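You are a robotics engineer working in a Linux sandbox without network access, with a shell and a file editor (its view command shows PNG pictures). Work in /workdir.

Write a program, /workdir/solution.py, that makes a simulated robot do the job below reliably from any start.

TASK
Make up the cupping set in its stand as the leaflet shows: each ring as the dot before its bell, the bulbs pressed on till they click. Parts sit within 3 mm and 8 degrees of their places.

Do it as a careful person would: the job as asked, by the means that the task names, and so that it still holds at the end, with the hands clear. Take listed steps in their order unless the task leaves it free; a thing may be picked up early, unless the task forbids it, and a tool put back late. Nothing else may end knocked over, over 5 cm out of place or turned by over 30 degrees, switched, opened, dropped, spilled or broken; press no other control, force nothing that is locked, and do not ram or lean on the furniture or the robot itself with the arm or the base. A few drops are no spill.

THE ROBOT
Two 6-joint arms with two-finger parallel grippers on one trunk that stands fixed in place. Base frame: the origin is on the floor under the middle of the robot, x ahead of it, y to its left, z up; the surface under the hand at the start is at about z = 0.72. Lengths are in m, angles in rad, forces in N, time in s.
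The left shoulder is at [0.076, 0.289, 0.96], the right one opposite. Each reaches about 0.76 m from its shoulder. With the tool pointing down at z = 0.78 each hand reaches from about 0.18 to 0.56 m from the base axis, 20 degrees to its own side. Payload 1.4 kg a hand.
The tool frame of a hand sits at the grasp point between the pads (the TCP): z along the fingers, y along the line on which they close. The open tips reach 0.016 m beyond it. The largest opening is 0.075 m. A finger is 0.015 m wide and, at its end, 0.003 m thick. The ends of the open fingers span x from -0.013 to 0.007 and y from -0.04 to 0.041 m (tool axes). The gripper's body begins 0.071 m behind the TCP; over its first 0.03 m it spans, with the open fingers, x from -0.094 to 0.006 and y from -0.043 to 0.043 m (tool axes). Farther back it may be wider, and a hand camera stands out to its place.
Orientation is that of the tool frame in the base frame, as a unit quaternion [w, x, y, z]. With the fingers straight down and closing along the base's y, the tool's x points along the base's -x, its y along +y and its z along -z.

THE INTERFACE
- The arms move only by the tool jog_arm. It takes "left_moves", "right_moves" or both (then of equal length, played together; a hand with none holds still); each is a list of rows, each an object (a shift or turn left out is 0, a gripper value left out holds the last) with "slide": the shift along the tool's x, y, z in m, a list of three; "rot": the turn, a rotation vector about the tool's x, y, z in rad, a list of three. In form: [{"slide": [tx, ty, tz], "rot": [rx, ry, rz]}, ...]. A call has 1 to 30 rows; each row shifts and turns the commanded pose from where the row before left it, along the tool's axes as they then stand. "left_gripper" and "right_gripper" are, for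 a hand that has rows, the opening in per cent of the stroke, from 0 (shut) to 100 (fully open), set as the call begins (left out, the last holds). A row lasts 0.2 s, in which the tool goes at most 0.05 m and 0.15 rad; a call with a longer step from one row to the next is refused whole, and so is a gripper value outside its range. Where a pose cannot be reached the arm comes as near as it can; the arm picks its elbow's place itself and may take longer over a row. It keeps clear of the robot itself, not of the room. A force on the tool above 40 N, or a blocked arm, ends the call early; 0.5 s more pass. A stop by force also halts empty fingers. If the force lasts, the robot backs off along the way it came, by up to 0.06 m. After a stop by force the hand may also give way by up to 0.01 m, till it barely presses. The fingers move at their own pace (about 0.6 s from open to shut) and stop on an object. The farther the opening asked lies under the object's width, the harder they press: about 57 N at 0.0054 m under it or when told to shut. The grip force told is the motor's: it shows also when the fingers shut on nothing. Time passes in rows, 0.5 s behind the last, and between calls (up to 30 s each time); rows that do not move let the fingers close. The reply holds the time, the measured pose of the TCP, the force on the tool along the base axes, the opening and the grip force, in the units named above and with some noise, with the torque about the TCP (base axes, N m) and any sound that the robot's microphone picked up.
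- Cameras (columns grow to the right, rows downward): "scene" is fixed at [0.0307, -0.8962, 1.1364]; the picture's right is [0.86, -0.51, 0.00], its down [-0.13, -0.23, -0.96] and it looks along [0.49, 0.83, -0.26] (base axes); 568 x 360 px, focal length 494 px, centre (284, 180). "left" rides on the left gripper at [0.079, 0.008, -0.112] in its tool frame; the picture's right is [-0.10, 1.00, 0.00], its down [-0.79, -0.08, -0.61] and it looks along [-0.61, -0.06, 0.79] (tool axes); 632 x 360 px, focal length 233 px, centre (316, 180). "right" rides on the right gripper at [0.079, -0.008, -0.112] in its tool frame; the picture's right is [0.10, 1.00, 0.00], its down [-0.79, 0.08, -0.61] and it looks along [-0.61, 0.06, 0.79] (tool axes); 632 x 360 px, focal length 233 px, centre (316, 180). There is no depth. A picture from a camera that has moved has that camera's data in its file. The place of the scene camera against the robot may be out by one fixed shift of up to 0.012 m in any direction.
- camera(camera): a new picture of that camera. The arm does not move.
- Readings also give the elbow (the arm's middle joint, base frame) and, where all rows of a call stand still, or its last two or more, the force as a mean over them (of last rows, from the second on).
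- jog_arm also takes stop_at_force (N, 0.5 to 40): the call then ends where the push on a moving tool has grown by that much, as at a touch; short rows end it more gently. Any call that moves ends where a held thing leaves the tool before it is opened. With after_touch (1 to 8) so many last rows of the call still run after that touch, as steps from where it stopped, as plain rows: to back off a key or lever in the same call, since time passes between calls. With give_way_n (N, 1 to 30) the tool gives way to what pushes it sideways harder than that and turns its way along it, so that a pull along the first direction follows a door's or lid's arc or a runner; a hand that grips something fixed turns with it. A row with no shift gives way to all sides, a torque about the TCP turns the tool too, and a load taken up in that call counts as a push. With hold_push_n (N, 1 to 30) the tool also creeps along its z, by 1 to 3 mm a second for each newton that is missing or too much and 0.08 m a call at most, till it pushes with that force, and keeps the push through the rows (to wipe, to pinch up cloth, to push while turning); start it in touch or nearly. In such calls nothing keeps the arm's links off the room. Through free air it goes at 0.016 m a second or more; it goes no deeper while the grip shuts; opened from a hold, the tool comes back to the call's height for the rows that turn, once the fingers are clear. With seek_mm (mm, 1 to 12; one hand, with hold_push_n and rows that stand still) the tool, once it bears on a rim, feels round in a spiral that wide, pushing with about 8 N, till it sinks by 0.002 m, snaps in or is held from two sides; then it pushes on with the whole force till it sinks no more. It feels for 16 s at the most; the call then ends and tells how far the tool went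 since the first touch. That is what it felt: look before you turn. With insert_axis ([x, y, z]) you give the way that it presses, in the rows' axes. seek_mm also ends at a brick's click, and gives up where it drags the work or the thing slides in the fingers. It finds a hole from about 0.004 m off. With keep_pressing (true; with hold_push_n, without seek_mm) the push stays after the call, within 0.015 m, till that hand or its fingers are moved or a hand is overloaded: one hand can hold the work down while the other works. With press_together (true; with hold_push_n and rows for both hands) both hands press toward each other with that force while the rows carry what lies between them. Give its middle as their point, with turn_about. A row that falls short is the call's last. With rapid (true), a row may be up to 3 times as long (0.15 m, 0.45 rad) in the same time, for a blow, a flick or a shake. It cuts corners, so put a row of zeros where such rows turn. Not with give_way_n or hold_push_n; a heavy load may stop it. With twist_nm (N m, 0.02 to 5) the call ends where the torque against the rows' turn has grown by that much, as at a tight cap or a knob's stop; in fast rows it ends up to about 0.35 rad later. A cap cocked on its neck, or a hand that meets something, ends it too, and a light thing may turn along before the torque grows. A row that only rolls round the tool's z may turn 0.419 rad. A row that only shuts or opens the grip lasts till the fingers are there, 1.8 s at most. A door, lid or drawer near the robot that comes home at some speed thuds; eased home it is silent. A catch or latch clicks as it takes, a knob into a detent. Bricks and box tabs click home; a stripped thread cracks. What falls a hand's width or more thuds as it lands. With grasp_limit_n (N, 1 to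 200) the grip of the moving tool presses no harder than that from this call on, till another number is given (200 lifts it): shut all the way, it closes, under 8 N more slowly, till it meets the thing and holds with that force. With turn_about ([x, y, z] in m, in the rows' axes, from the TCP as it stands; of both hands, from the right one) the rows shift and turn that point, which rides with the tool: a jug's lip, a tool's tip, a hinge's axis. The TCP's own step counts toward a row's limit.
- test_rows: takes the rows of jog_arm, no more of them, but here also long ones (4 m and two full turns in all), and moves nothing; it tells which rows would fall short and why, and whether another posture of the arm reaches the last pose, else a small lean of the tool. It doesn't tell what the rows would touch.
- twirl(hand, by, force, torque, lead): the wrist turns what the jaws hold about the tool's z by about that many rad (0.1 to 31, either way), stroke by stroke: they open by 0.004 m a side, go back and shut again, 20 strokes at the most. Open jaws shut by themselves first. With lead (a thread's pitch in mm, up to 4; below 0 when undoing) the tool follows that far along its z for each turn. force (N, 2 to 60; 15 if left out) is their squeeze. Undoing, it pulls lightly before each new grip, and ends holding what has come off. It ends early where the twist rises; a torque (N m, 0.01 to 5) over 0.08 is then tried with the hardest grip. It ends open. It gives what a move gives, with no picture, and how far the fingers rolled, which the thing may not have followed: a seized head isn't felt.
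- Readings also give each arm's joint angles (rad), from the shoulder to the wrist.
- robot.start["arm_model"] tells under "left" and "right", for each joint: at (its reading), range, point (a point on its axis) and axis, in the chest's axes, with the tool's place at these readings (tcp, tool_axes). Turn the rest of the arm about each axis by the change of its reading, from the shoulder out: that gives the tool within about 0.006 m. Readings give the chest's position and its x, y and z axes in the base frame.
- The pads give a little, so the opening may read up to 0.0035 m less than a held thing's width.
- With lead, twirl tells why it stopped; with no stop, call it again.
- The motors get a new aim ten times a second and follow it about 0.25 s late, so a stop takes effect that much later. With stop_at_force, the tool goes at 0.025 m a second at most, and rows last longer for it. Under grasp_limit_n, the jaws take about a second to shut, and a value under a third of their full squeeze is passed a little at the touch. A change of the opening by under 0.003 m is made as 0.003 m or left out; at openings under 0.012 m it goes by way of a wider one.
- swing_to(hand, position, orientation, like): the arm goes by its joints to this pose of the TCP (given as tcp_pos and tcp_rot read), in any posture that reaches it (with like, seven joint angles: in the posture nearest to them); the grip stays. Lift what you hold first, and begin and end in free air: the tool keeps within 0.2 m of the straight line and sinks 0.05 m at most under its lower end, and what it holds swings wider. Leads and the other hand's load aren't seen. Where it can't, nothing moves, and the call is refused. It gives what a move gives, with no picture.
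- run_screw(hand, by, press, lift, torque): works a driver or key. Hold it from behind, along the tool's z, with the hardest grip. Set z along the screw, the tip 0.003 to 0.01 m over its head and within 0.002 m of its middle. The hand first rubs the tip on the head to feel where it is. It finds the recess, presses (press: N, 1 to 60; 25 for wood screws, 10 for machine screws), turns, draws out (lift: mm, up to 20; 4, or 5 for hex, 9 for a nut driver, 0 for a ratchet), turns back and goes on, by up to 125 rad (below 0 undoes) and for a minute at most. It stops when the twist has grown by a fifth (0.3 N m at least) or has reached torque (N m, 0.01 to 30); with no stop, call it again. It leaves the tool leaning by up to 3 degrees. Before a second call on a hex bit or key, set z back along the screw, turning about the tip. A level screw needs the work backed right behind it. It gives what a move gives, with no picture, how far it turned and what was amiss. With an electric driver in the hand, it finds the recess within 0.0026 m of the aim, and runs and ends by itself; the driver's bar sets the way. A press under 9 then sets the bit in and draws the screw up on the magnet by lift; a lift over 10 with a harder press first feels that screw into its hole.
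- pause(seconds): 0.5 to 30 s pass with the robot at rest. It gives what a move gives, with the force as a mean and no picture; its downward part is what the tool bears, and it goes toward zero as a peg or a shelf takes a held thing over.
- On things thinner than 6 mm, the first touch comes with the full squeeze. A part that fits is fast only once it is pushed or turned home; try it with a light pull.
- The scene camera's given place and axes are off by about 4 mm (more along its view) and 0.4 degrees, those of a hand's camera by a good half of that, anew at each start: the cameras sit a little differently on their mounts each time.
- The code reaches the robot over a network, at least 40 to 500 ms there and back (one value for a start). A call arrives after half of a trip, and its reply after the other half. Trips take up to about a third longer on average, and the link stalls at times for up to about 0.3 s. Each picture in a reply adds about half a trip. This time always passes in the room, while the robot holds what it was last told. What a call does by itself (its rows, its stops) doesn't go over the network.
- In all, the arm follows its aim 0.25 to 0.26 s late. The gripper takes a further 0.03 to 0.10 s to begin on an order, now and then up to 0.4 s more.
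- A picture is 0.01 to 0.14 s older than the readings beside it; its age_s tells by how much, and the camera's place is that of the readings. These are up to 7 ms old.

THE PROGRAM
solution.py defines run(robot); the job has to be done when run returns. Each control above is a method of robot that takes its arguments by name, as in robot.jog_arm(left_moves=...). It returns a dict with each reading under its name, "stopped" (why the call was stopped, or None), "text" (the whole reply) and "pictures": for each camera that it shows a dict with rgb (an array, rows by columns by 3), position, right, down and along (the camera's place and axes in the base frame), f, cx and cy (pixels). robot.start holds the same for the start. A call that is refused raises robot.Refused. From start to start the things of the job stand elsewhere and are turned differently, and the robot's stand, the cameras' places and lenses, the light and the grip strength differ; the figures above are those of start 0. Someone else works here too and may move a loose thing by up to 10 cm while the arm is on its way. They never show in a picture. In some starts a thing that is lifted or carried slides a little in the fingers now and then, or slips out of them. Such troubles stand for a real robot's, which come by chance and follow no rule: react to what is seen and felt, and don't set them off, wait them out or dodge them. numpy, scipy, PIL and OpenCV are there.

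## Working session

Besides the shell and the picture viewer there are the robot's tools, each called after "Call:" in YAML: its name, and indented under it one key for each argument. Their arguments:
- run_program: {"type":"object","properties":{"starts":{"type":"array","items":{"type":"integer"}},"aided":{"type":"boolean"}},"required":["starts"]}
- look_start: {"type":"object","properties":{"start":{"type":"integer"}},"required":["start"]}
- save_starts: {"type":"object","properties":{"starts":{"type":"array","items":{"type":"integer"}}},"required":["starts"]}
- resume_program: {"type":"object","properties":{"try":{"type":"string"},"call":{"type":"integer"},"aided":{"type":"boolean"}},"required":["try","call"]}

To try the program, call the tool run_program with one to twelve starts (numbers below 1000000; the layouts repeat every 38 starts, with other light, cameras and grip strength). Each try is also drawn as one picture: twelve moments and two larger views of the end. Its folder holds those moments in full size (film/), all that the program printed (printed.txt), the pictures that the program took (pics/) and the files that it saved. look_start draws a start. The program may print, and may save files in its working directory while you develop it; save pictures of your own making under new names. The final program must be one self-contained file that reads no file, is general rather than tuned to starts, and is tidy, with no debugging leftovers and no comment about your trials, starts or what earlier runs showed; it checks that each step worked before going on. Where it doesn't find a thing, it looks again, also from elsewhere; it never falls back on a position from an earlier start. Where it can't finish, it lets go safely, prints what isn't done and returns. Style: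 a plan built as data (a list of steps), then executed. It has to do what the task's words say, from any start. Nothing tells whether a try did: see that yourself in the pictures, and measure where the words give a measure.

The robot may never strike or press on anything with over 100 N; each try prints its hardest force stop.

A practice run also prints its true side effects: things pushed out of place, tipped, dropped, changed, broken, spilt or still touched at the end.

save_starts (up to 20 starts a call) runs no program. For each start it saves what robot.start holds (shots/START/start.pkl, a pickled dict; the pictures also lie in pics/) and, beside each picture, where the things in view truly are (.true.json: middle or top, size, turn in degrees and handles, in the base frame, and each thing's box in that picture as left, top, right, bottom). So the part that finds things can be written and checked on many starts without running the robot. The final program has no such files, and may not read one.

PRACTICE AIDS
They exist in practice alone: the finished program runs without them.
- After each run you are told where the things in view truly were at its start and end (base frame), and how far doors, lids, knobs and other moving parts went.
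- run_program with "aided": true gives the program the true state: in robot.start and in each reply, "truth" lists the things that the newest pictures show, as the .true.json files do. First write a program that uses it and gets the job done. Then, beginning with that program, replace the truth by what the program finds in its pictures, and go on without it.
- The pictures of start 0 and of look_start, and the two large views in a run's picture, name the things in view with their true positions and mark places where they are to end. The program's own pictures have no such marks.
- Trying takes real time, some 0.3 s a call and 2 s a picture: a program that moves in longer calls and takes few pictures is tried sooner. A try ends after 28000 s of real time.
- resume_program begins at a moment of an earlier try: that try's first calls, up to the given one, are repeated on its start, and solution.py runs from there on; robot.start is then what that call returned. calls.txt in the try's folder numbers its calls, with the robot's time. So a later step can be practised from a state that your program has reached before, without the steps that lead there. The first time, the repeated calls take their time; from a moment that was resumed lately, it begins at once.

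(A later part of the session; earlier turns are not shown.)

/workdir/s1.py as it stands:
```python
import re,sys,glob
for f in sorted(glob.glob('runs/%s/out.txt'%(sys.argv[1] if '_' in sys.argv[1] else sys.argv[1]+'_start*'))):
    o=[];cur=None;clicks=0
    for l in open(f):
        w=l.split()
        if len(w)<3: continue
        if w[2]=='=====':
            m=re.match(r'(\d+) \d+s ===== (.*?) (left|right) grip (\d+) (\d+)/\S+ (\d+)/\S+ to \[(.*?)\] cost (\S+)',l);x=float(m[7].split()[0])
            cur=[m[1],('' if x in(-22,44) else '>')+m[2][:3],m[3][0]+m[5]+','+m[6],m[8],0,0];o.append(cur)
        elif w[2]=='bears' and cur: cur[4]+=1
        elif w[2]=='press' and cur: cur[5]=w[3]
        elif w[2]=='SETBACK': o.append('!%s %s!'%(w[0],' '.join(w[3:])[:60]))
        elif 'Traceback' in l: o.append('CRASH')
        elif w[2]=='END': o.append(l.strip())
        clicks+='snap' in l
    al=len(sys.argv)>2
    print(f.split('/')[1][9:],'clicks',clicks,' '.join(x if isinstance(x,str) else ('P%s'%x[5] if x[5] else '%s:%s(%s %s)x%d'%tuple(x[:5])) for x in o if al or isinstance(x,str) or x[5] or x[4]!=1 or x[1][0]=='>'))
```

```bash
cd /workdir && sort -n tmp/p1a.txt tmp/p1b.txt
```

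```text
0 14 71s 
1 14 70s pur:r7,14(3.3)
2 14 142s >sma:l50,50(3.2) >med:r54,54(3.4) pur:r10,10(3.8) blu:r29,29(5.0)
3 14 147s >sma:l45,45(1.9) >med:l45,45(3.0) gre:r17,45(3.2) pur:r10,10(4.0) blu:l19,19(4.2)
4 14 121s >mus:r50,50(2.1) >sma:l50,50(2.6) tin:l54,40(4.6) pur:r0,0(3.1) yel:r25,25(3.3)
5 14 153s >med:l54,54(3.4) >oil:r54,54(2.1) blu:l25,25(4.3) pur:r25,25(4.8) bul:l5,70(3.4)
6 14 83s >bul:r15,15(0.5)
7 14 109s tin:l51,45(4.4)
8 14 116s >oil:r54,54(2.1) sma:l40,40(3.3) blu:l10,10(3.2) pur:r25,25(4.8)
9 14 98s >med:r40,40(1.6)
10 14 104s >sma:l45,45(2.7) pur:r0,0(3.0) blu:r11,25(3.2)
11 14 96s >sma:l40,40(1.4) pur:r0,0(3.0) gre:r19,19(3.3)
12 14 80s pur:r0,0(3.0)
13 14 127s >mus:r54,54(4.9) >tin:l6,1(1.1) >sma:l50,50(1.8) tin:r54,50(5.2) blu:r10,10(3.1) pur:r0,0(3.2) gre:r25,25(3.7)
14 14 179s sma:r45,45(4.4) pur:r23,14(3.7) blu:r19,19(3.9) gre:r13,29(4.0)
15 14 113s pur:r4,4(3.3) gre:l29,29(4.4)
16 14 163s >mus:l40,40(1.2) >sma:r54,54(4.4) >bul:l10,10(0.3) tin:l53,50(6.2) pur:r0,0(3.1) yel:l25,25(3.4) bul:r33,80(3.9) >bul:r15,15(0.5)
17 14 99s med:r40,40(3.3) pur:r0,0(3.0) >bul:r20,8(1.3) bul:l53,59(3.4)
18 14 150s >sma:l50,50(1.8) blu:r10,10(3.1) pur:r0,0(3.2) gre:r25,25(3.7)
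19 14 149s >mus:l54,54(2.1) >sma:l59,59(3.9) >med:r50,50(3.3) gre:r9,19(3.0) blu:r10,10(3.1) pur:r0,0(3.2)
```

```bash
cd /workdir && sleep 100; sort -n tmp/p1a.txt tmp/p1b.txt | tail -n +21
```

```text
20 14 176s >med:l50,50(3.2) blu:r9,29(3.5) pur:r10,10(3.8)
21 14 101s sma:l40,40(3.0) >bul:r15,15(0.4)
22 14 118s pur:r4,4(3.3)
23 14 132s tin:l55,50(5.0)
24 14 305s >sma:l45,45(2.5) >tin:l7,4(0.4) >oil:r50,50(2.0) mus:l50,50(4.5) tin:l54,50(4.4) blu:l10,10(3.2) pur:r25,25(4.8)
25 14 94s sma:r35,35(3.3)
26 14 122s >sma:l50,50(3.0) pur:r0,0(3.1) yel:l25,25(3.4)
27 14 201s >med:l45,45(2.7) pur:r10,10(3.8) blu:l25,25(4.3) >bul:l20,15(1.0)
28 14 118s pur:r0,0(3.0)
29 14 118s pur:r0,0(3.0)
30 14 136s pur:r4,4(3.3) gre:l25,25(3.7)
31 14 190s >med:l54,54(3.5) pur:r19,19(4.0) blu:r25,25(4.9)
32 14 191s >med:r54,54(3.6) sma:l40,40(3.6) pur:r4,4(3.2) blu:r14,14(4.0) gre:r29,29(4.4)
33 14 232s >sma:l54,54(3.6) >med:r50,50(2.5) mus:r50,50(3.3) blu:r10,10(3.1) pur:r0,0(3.2) gre:r25,25(3.8)
34 14 99s >mus:r50,50(4.2) gre:r18,45(3.1) pur:r0,0(3.2) blu:r0,0(4.2)
35 14 126s >tin:l3,6(2.1) tin:l58,45(4.6) >bul:l15,15(0.4)
36 14 62s pur:r0,0(3.0)
37 14 144s >med:r54,54(3.7) mus:l45,45(3.3) gre:r19,40(3.5) pur:r12,14(3.8) blu:l19,19(4.1)
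```

```bash
cd /workdir && cp solution_wrapper.py solution.py && cat solution.py
```

```text
import sys; sys.path.insert(0,'/workdir')
import main,dev
def run(robot): dev.run_logged(main,robot)
```

Call:
run_program:
  starts: [92,80,67,89,83,99,62,73]
  aided: true

```text
start 92: the program ran to its end; ended at 1568 s after 982 calls; force stops 0; side effects: none; picture: runs/030_start92/film.png
truly, at the start (base frame, m): tiny cupping bell middle [0.487, 0.214, 0.733], turned -9.0 degrees; size ring middle [0.377, 0.179, 0.725], turned -2.0 degrees; small cupping bell middle [0.703, -0.025, 0.759], turned 108.0 degrees; size ring middle [0.329, -0.183, 0.725], turned 169.0 degrees; medium cupping bell middle [0.699, -0.257, 0.759], turned -1.0 degrees; size ring middle [0.413, -0.328, 0.733], turned -9.0 degrees; large cupping bell middle [0.528, -0.31, 0.759], turned -90.0 degrees; size ring middle [0.368, -0.101, 0.725], turned -41.0 degrees; glide oil bottle middle [0.705, -0.319, 0.771], turned 128.0 degrees; jade mushroom middle [0.645, 0.092, 0.753], turned 42.0 degrees; suction bulb middle [0.504, 0.089, 0.744], turned -179.0 degrees; suction bulb middle [0.442, 0.002, 0.744], turned 164.0 degrees; suction bulb middle [0.452, -0.255, 0.751], turned -90.0 degrees; suction bulb middle [0.485, -0.389, 0.739], turned -101.0 degrees; purple face towel middle [0.5, 0.326, 0.743], its own corners [[0.428, 0.404, 0.728], [0.422, 0.247, 0.739], [0.564, 0.255, 0.753], [0.516, 0.382, 0.763]], 29% lying open; white towel dish middle [0.5, 0.325, 0.74], turned -90.0 degrees
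truly, at the end (base frame, m): tiny cupping bell middle [0.537, -0.003, 0.775], turned 113.0 degrees; size ring middle [0.537, -0.003, 0.788], turned -37.0 degrees; small cupping bell middle [0.537, -0.062, 0.775], turned 108.0 degrees; size ring middle [0.537, -0.062, 0.788], turned 60.0 degrees; medium cupping bell middle [0.536, -0.132, 0.775], turned 15.0 degrees; size ring middle [0.536, -0.131, 0.789], turned -83.0 degrees; large cupping bell middle [0.536, -0.207, 0.775], turned -45.0 degrees; size ring middle [0.536, -0.207, 0.789], turned -135.0 degrees; glide oil bottle middle [0.603, -0.04, 0.779], turned 151.0 degrees; jade mushroom middle [0.603, -0.17, 0.761], turned -176.0 degrees; suction bulb middle [0.537, -0.062, 0.818], turned 110.0 degrees; suction bulb middle [0.536, -0.132, 0.818], turned 175.0 degrees; suction bulb middle [0.536, -0.207, 0.818], turned -90.0 degrees; suction bulb middle [0.537, -0.003, 0.818], turned -132.0 degrees; yellow toner plug middle [0.442, -0.434, 0.726], turned 89.0 degrees; purple toner plug middle [0.442, -0.477, 0.726], turned 90.0 degrees
setback: the mushroom has been moved
setback: stopped in row 6 (left hand): the held thing left the tool; the commanded pose is now the measured one

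start 80: the program ran to its end; ended at 1358 s after 886 calls; force stops 0; side effects: none; picture: runs/030_start80/film.png
truly, at the start (base frame, m): tiny cupping bell middle [0.518, 0.208, 0.734], turned 14.0 degrees; size ring middle [0.366, 0.011, 0.725], turned -109.0 degrees; small cupping bell middle [0.709, 0.107, 0.759], turned 180.0 degrees; size ring middle [0.356, -0.273, 0.725], turned 11.0 degrees; medium cupping bell middle [0.657, -0.284, 0.759], turned 98.0 degrees; size ring middle [0.403, -0.336, 0.73], turned 71.0 degrees; large cupping bell middle [0.528, -0.31, 0.759], turned -90.0 degrees; size ring middle [0.354, -0.169, 0.725], turned 160.0 degrees; glide oil bottle middle [0.697, -0.19, 0.771], turned 135.0 degrees; jade mushroom middle [0.684, -0.062, 0.753], turned 117.0 degrees; suction bulb middle [0.334, 0.159, 0.736], turned 178.0 degrees; suction bulb middle [0.36, 0.072, 0.736], turned 180.0 degrees; suction bulb middle [0.47, -0.168, 0.744], turned 63.0 degrees; suction bulb middle [0.452, -0.325, 0.751], turned -90.0 degrees; purple face towel middle [0.5, 0.326, 0.743], its own corners [[0.428, 0.404, 0.728], [0.422, 0.247, 0.739], [0.564, 0.255, 0.753], [0.516, 0.382, 0.763]], 29% lying open; white towel dish middle [0.5, 0.325, 0.74], turned -90.0 degrees
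truly, at the end (base frame, m): tiny cupping bell middle [0.532, -0.004, 0.775], turned 167.0 degrees; size ring middle [0.532, -0.004, 0.788], turned -119.0 degrees; small cupping bell middle [0.533, -0.064, 0.775], turned 116.0 degrees; size ring middle [0.533, -0.064, 0.788], turned 102.0 degrees; medium cupping bell middle [0.535, -0.132, 0.775], turned 119.0 degrees; size ring middle [0.535, -0.132, 0.789], turned -175.0 degrees; large cupping bell middle [0.535, -0.207, 0.775], turned -80.0 degrees; size ring middle [0.535, -0.207, 0.789], turned -140.0 degrees; glide oil bottle middle [0.599, -0.041, 0.779], turned 149.0 degrees; jade mushroom middle [0.603, -0.17, 0.761], turned 111.0 degrees; suction bulb middle [0.533, -0.064, 0.818], turned 146.0 degrees; suction bulb middle [0.535, -0.132, 0.818], turned 125.0 degrees; suction bulb middle [0.532, -0.004, 0.818], turned 92.0 degrees; suction bulb middle [0.535, -0.207, 0.818], turned -66.0 degrees; yellow toner plug middle [0.442, -0.434, 0.726], turned 90.0 degrees; purple toner plug middle [0.442, -0.477, 0.726], turned 90.0 degrees
setback: the green ring isn't where it was

start 67: the program ran to its end; ended at 1114 s after 686 calls; force stops 0; side effects: none; picture: runs/030_start67/film.png
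truly, at the start (base frame, m): tiny cupping bell middle [0.469, 0.158, 0.759], turned -158.0 degrees; size ring middle [0.369, 0.289, 0.725], turned -4.0 degrees; small cupping bell middle [0.614, -0.032, 0.759], turned 88.0 degrees; size ring middle [0.394, -0.008, 0.733], turned -75.0 degrees; medium cupping bell middle [0.646, -0.216, 0.759], turned 73.0 degrees; size ring middle [0.279, -0.015, 0.725], turned 1.0 degrees; large cupping bell middle [0.478, -0.21, 0.759], turned -90.0 degrees; size ring middle [0.299, -0.064, 0.725], turned -158.0 degrees; glide oil bottle middle [0.65, -0.092, 0.771], turned -61.0 degrees; jade mushroom middle [0.648, 0.131, 0.753], turned -48.0 degrees; suction bulb middle [0.329, 0.209, 0.736], turned -113.0 degrees; suction bulb middle [0.419, 0.105, 0.744], turned 46.0 degrees; suction bulb middle [0.406, -0.133, 0.744], turned 35.0 degrees; suction bulb middle [0.391, -0.306, 0.736], turned 121.0 degrees; cupping stand middle [0.51, -0.01, 0.74], turned -90.0 degrees; yellow toner plug middle [0.392, -0.334, 0.726], turned 90.0 degrees
truly, at the end (base frame, m): tiny cupping bell middle [0.488, 0.098, 0.775], turned -166.0 degrees; size ring middle [0.487, 0.098, 0.788], turned -75.0 degrees; small cupping bell middle [0.487, 0.038, 0.775], turned 57.0 degrees; size ring middle [0.487, 0.037, 0.788], turned -140.0 degrees; medium cupping bell middle [0.487, -0.031, 0.775], turned 122.0 degrees; size ring middle [0.487, -0.032, 0.789], turned 91.0 degrees; large cupping bell middle [0.486, -0.106, 0.775], turned -52.0 degrees; size ring middle [0.486, -0.106, 0.789], turned -104.0 degrees; glide oil bottle middle [0.554, 0.059, 0.779], turned -45.0 degrees; jade mushroom middle [0.553, -0.07, 0.761], turned -70.0 degrees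; suction bulb middle [0.487, 0.038, 0.818], turned 147.0 degrees; suction bulb middle [0.488, 0.098, 0.818], turned -159.0 degrees; suction bulb middle [0.486, -0.106, 0.818], turned 144.0 degrees; suction bulb middle [0.487, -0.031, 0.818], turned -77.0 degrees; red toner plug middle [0.392, -0.419, 0.726], turned 90.0 degrees; purple toner plug middle [0.392, -0.377, 0.726], turned 90.0 degrees

start 89: the program ran to its end; ended at 1310 s after 793 calls; force stops 0; side effects: none; picture: runs/030_start89/film.png
truly, at the start (base frame, m): tiny cupping bell middle [0.533, 0.254, 0.734], turned -179.0 degrees; size ring middle [0.365, 0.088, 0.725], turned -35.0 degrees; small cupping bell middle [0.675, 0.107, 0.759], turned -107.0 degrees; size ring middle [0.326, -0.086, 0.725], turned -135.0 degrees; medium cupping bell middle [0.691, -0.234, 0.759], turned 118.0 degrees; size ring middle [0.358, -0.181, 0.725], turned -48.0 degrees; large cupping bell middle [0.528, -0.26, 0.759], turned -90.0 degrees; size ring middle [0.363, -0.034, 0.725], turned -73.0 degrees; glide oil bottle middle [0.708, -0.078, 0.771], turned -87.0 degrees; jade mushroom middle [0.703, -0.018, 0.753], turned -78.0 degrees; suction bulb middle [0.349, 0.035, 0.736], turned 176.0 degrees; suction bulb middle [0.344, 0.229, 0.736], turned 118.0 degrees; suction bulb middle [0.452, -0.205, 0.751], turned -90.0 degrees; suction bulb middle [0.496, -0.341, 0.736], turned -70.0 degrees; yellow toner plug middle [0.442, -0.384, 0.726], turned 90.0 degrees; cupping stand middle [0.56, -0.06, 0.74], turned -90.0 degrees
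truly, at the end (base frame, m): tiny cupping bell middle [0.534, 0.048, 0.775], turned -14.0 degrees; size ring middle [0.534, 0.048, 0.788], turned -165.0 degrees; small cupping bell middle [0.534, -0.013, 0.775], turned -105.0 degrees; size ring middle [0.534, -0.013, 0.788], turned -10.0 degrees; medium cupping bell middle [0.536, -0.082, 0.775], turned 130.0 degrees; size ring middle [0.536, -0.083, 0.789], turned -156.0 degrees; large cupping bell middle [0.536, -0.156, 0.775], turned -82.0 degrees; size ring middle [0.536, -0.156, 0.789], turned -5.0 degrees; glide oil bottle middle [0.601, 0.01, 0.779], turned -80.0 degrees; jade mushroom middle [0.602, -0.12, 0.761], turned -93.0 degrees; suction bulb middle [0.534, 0.048, 0.818], turned 156.0 degrees; suction bulb middle [0.534, -0.013, 0.818], turned 120.0 degrees; suction bulb middle [0.536, -0.156, 0.818], turned -90.0 degrees; suction bulb middle [0.536, -0.082, 0.818], turned -113.0 degrees; purple toner plug middle [0.442, -0.427, 0.726], turned 90.0 degrees; yellow toner plug middle [0.442, -0.384, 0.726], turned 90.0 degrees
setback: the mushroom can't be reached

start 83: the program ran to its end; ended at 1591 s after 867 calls; force stops 0; side effects: none; picture: runs/030_start83/film.png
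truly, at the start (base frame, m): tiny cupping bell middle [0.548, 0.263, 0.734], turned 41.0 degrees; size ring middle [0.354, 0.084, 0.73], turned -153.0 degrees; small cupping bell middle [0.626, 0.101, 0.759], turned 60.0 degrees; size ring middle [0.296, -0.161, 0.725], turned -174.0 degrees; medium cupping bell middle [0.646, -0.189, 0.759], turned -100.0 degrees; size ring middle [0.327, -0.352, 0.725], turned 67.0 degrees; large cupping bell middle [0.485, -0.299, 0.759], turned -96.0 degrees; size ring middle [0.322, -0.297, 0.725], turned 37.0 degrees; glide oil bottle middle [0.64, -0.095, 0.771], turned 73.0 degrees; jade mushroom middle [0.632, 0.029, 0.753], turned 95.0 degrees; suction bulb middle [0.297, 0.035, 0.736], turned 103.0 degrees; suction bulb middle [0.297, 0.127, 0.736], turned 93.0 degrees; suction bulb middle [0.402, -0.205, 0.751], turned -90.0 degrees; suction bulb middle [0.402, -0.275, 0.751], turned -90.0 degrees; yellow toner plug middle [0.392, -0.384, 0.726], turned 90.0 degrees; cupping stand middle [0.51, -0.06, 0.74], turned -90.0 degrees
truly, at the end (base frame, m): tiny cupping bell middle [0.485, 0.049, 0.775], turned -75.0 degrees; size ring middle [0.485, 0.049, 0.788], turned 76.0 degrees; small cupping bell middle [0.485, -0.014, 0.775], turned 24.0 degrees; size ring middle [0.485, -0.014, 0.788], turned 72.0 degrees; medium cupping bell middle [0.485, -0.082, 0.775], turned -102.0 degrees; size ring middle [0.484, -0.083, 0.789], turned 44.0 degrees; large cupping bell middle [0.485, -0.157, 0.775], turned -75.0 degrees; size ring middle [0.484, -0.157, 0.789], turned 44.0 degrees; glide oil bottle middle [0.552, 0.011, 0.779], turned 80.0 degrees; jade mushroom middle [0.551, -0.12, 0.761], turned 111.0 degrees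; suction bulb middle [0.485, 0.049, 0.818], turned 156.0 degrees; suction bulb middle [0.485, -0.157, 0.818], turned -52.0 degrees; suction bulb middle [0.485, -0.014, 0.818], turned -75.0 degrees; suction bulb middle [0.485, -0.082, 0.818], turned -67.0 degrees; yellow toner plug middle [0.392, -0.384, 0.726], turned 90.0 degrees; purple toner plug middle [0.392, -0.427, 0.726], turned 90.0 degrees
setback: the small bell has been moved
setback: the tiny bell doesn't go in

start 99: the program ran to its end; ended at 1349 s after 685 calls; force stops 0; side effects: none; picture: runs/030_start99/film.png
truly, at the start (base frame, m): tiny cupping bell middle [0.52, 0.256, 0.733], turned -5.0 degrees; size ring middle [0.308, 0.158, 0.725], turned -75.0 degrees; small cupping bell middle [0.547, 0.14, 0.759], turned -90.0 degrees; size ring middle [0.356, -0.026, 0.731], turned -77.0 degrees; medium cupping bell middle [0.581, -0.263, 0.759], turned -173.0 degrees; size ring middle [0.314, -0.133, 0.725], turned 173.0 degrees; large cupping bell middle [0.473, -0.29, 0.759], turned -179.0 degrees; size ring middle [0.316, -0.307, 0.725], turned -119.0 degrees; glide oil bottle middle [0.62, -0.095, 0.771], turned 34.0 degrees; jade mushroom middle [0.653, -0.021, 0.753], turned -169.0 degrees; suction bulb middle [0.299, -0.004, 0.736], turned 163.0 degrees; suction bulb middle [0.438, 0.182, 0.744], turned -148.0 degrees; suction bulb middle [0.402, -0.205, 0.751], turned -90.0 degrees; suction bulb middle [0.402, -0.275, 0.751], turned -90.0 degrees; yellow toner plug middle [0.392, -0.384, 0.726], turned 90.0 degrees; purple toner plug middle [0.392, -0.427, 0.726], turned 90.0 degrees
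truly, at the end (base frame, m): tiny cupping bell middle [0.486, 0.048, 0.775], turned -179.0 degrees; size ring middle [0.486, 0.048, 0.788], turned -171.0 degrees; small cupping bell middle [0.487, -0.013, 0.775], turned -112.0 degrees; size ring middle [0.487, -0.013, 0.788], turned 172.0 degrees; medium cupping bell middle [0.486, -0.082, 0.775], turned -152.0 degrees; size ring middle [0.486, -0.082, 0.789], turned -144.0 degrees; large cupping bell middle [0.486, -0.157, 0.775], turned -164.0 degrees; size ring middle [0.485, -0.156, 0.789], turned -74.0 degrees; glide oil bottle middle [0.554, 0.009, 0.779], turned 86.0 degrees; jade mushroom middle [0.553, -0.12, 0.761], turned 168.0 degrees; suction bulb middle [0.486, 0.048, 0.818], turned 145.0 degrees; suction bulb middle [0.487, -0.013, 0.818], turned -176.0 degrees; suction bulb middle [0.486, -0.157, 0.818], turned -90.0 degrees; suction bulb middle [0.486, -0.082, 0.818], turned -68.0 degrees; yellow toner plug middle [0.392, -0.384, 0.726], turned 90.0 degrees; purple toner plug middle [0.392, -0.427, 0.726], turned 90.0 degrees
setback: the oil bottle has been moved

start 62: the program ran to its end; ended at 1419 s after 765 calls; force stops 0; side effects: none; picture: runs/030_start62/film.png
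truly, at the start (base frame, m): tiny cupping bell middle [0.515, 0.405, 0.734], turned -16.0 degrees; size ring middle [0.43, 0.199, 0.733], turned -132.0 degrees; small cupping bell middle [0.693, 0.142, 0.759], turned 59.0 degrees; size ring middle [0.412, 0.058, 0.733], turned 87.0 degrees; medium cupping bell middle [0.605, -0.11, 0.759], turned -90.0 degrees; size ring middle [0.329, 0.109, 0.725], turned -8.0 degrees; large cupping bell middle [0.528, -0.11, 0.759], turned -90.0 degrees; size ring middle [0.362, 0.036, 0.725], turned -179.0 degrees; glide oil bottle middle [0.703, -0.128, 0.771], turned 16.0 degrees; jade mushroom middle [0.7, 0.044, 0.753], turned 76.0 degrees; suction bulb middle [0.363, 0.19, 0.736], turned 18.0 degrees; suction bulb middle [0.361, 0.351, 0.736], turned 112.0 degrees; suction bulb middle [0.452, -0.055, 0.751], turned -90.0 degrees; suction bulb middle [0.455, -0.204, 0.736], turned -114.0 degrees; yellow toner plug middle [0.442, -0.234, 0.726], turned 90.0 degrees; purple toner plug middle [0.442, -0.277, 0.726], turned 90.0 degrees
truly, at the end (base frame, m): tiny cupping bell middle [0.535, 0.199, 0.775], turned -102.0 degrees; size ring middle [0.536, 0.199, 0.788], turned 179.0 degrees; small cupping bell middle [0.536, 0.138, 0.775], turned 90.0 degrees; size ring middle [0.536, 0.138, 0.788], turned 14.0 degrees; medium cupping bell middle [0.536, 0.07, 0.775], turned -90.0 degrees; size ring middle [0.536, 0.07, 0.789], turned -114.0 degrees; large cupping bell middle [0.536, -0.005, 0.775], turned -82.0 degrees; size ring middle [0.536, -0.006, 0.789], turned 167.0 degrees; glide oil bottle middle [0.603, 0.161, 0.779], turned 49.0 degrees; jade mushroom middle [0.603, 0.031, 0.761], turned 69.0 degrees; suction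 bulb middle [0.535, 0.199, 0.818], turned 109.0 degrees; suction bulb middle [0.536, 0.138, 0.818], turned 154.0 degrees; suction bulb middle [0.536, 0.07, 0.818], turned -75.0 degrees; suction bulb middle [0.536, -0.005, 0.818], turned -110.0 degrees; blue toner plug middle [0.442, -0.404, 0.726], turned 90.0 degrees; green toner plug middle [0.442, -0.447, 0.726], turned 90.0 degrees

start 73: the program ran to its end; ended at 1228 s after 745 calls; force stops 0; side effects: none; picture: runs/030_start73/film.png
truly, at the start (base frame, m): tiny cupping bell middle [0.462, 0.258, 0.733], turned 148.0 degrees; size ring middle [0.428, 0.212, 0.725], turned 95.0 degrees; small cupping bell middle [0.627, 0.051, 0.759], turned 80.0 degrees; size ring middle [0.368, -0.083, 0.733], turned -87.0 degrees; medium cupping bell middle [0.652, -0.239, 0.759], turned 0.0 degrees; size ring middle [0.262, -0.289, 0.725], turned 113.0 degrees; large cupping bell middle [0.478, -0.26, 0.759], turned -90.0 degrees; size ring middle [0.298, -0.118, 0.725], turned 39.0 degrees; glide oil bottle middle [0.642, -0.018, 0.771], turned -18.0 degrees; jade mushroom middle [0.651, -0.139, 0.753], turned -151.0 degrees; suction bulb middle [0.331, 0.238, 0.736], turned 34.0 degrees; suction bulb middle [0.272, 0.116, 0.736], turned -38.0 degrees; suction bulb middle [0.402, -0.205, 0.751], turned -90.0 degrees; suction bulb middle [0.468, -0.357, 0.736], turned -152.0 degrees; yellow toner plug middle [0.392, -0.384, 0.726], turned 90.0 degrees; cupping stand middle [0.51, -0.06, 0.74], turned -90.0 degrees
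truly, at the end (base frame, m): tiny cupping bell middle [0.484, 0.047, 0.775], turned 27.0 degrees; size ring middle [0.484, 0.046, 0.788], turned 21.0 degrees; small cupping bell middle [0.484, -0.015, 0.775], turned 80.0 degrees; size ring middle [0.484, -0.016, 0.788], turned 155.0 degrees; medium cupping bell middle [0.484, -0.083, 0.775], turned 9.0 degrees; size ring middle [0.484, -0.084, 0.789], turned -12.0 degrees; large cupping bell middle [0.485, -0.157, 0.775], turned -82.0 degrees; size ring middle [0.485, -0.156, 0.789], turned -10.0 degrees; glide oil bottle middle [0.55, 0.009, 0.779], turned -11.0 degrees; jade mushroom middle [0.551, -0.121, 0.761], turned -145.0 degrees; suction bulb middle [0.484, 0.047, 0.818], turned 83.0 degrees; suction bulb middle [0.485, -0.157, 0.818], turned -118.0 degrees; suction bulb middle [0.484, -0.083, 0.818], turned -82.0 degrees; suction bulb middle [0.484, -0.015, 0.818], turned -108.0 degrees; purple toner plug middle [0.392, -0.427, 0.726], turned 90.0 degrees; yellow toner plug middle [0.392, -0.384, 0.726], turned 90.0 degrees
```

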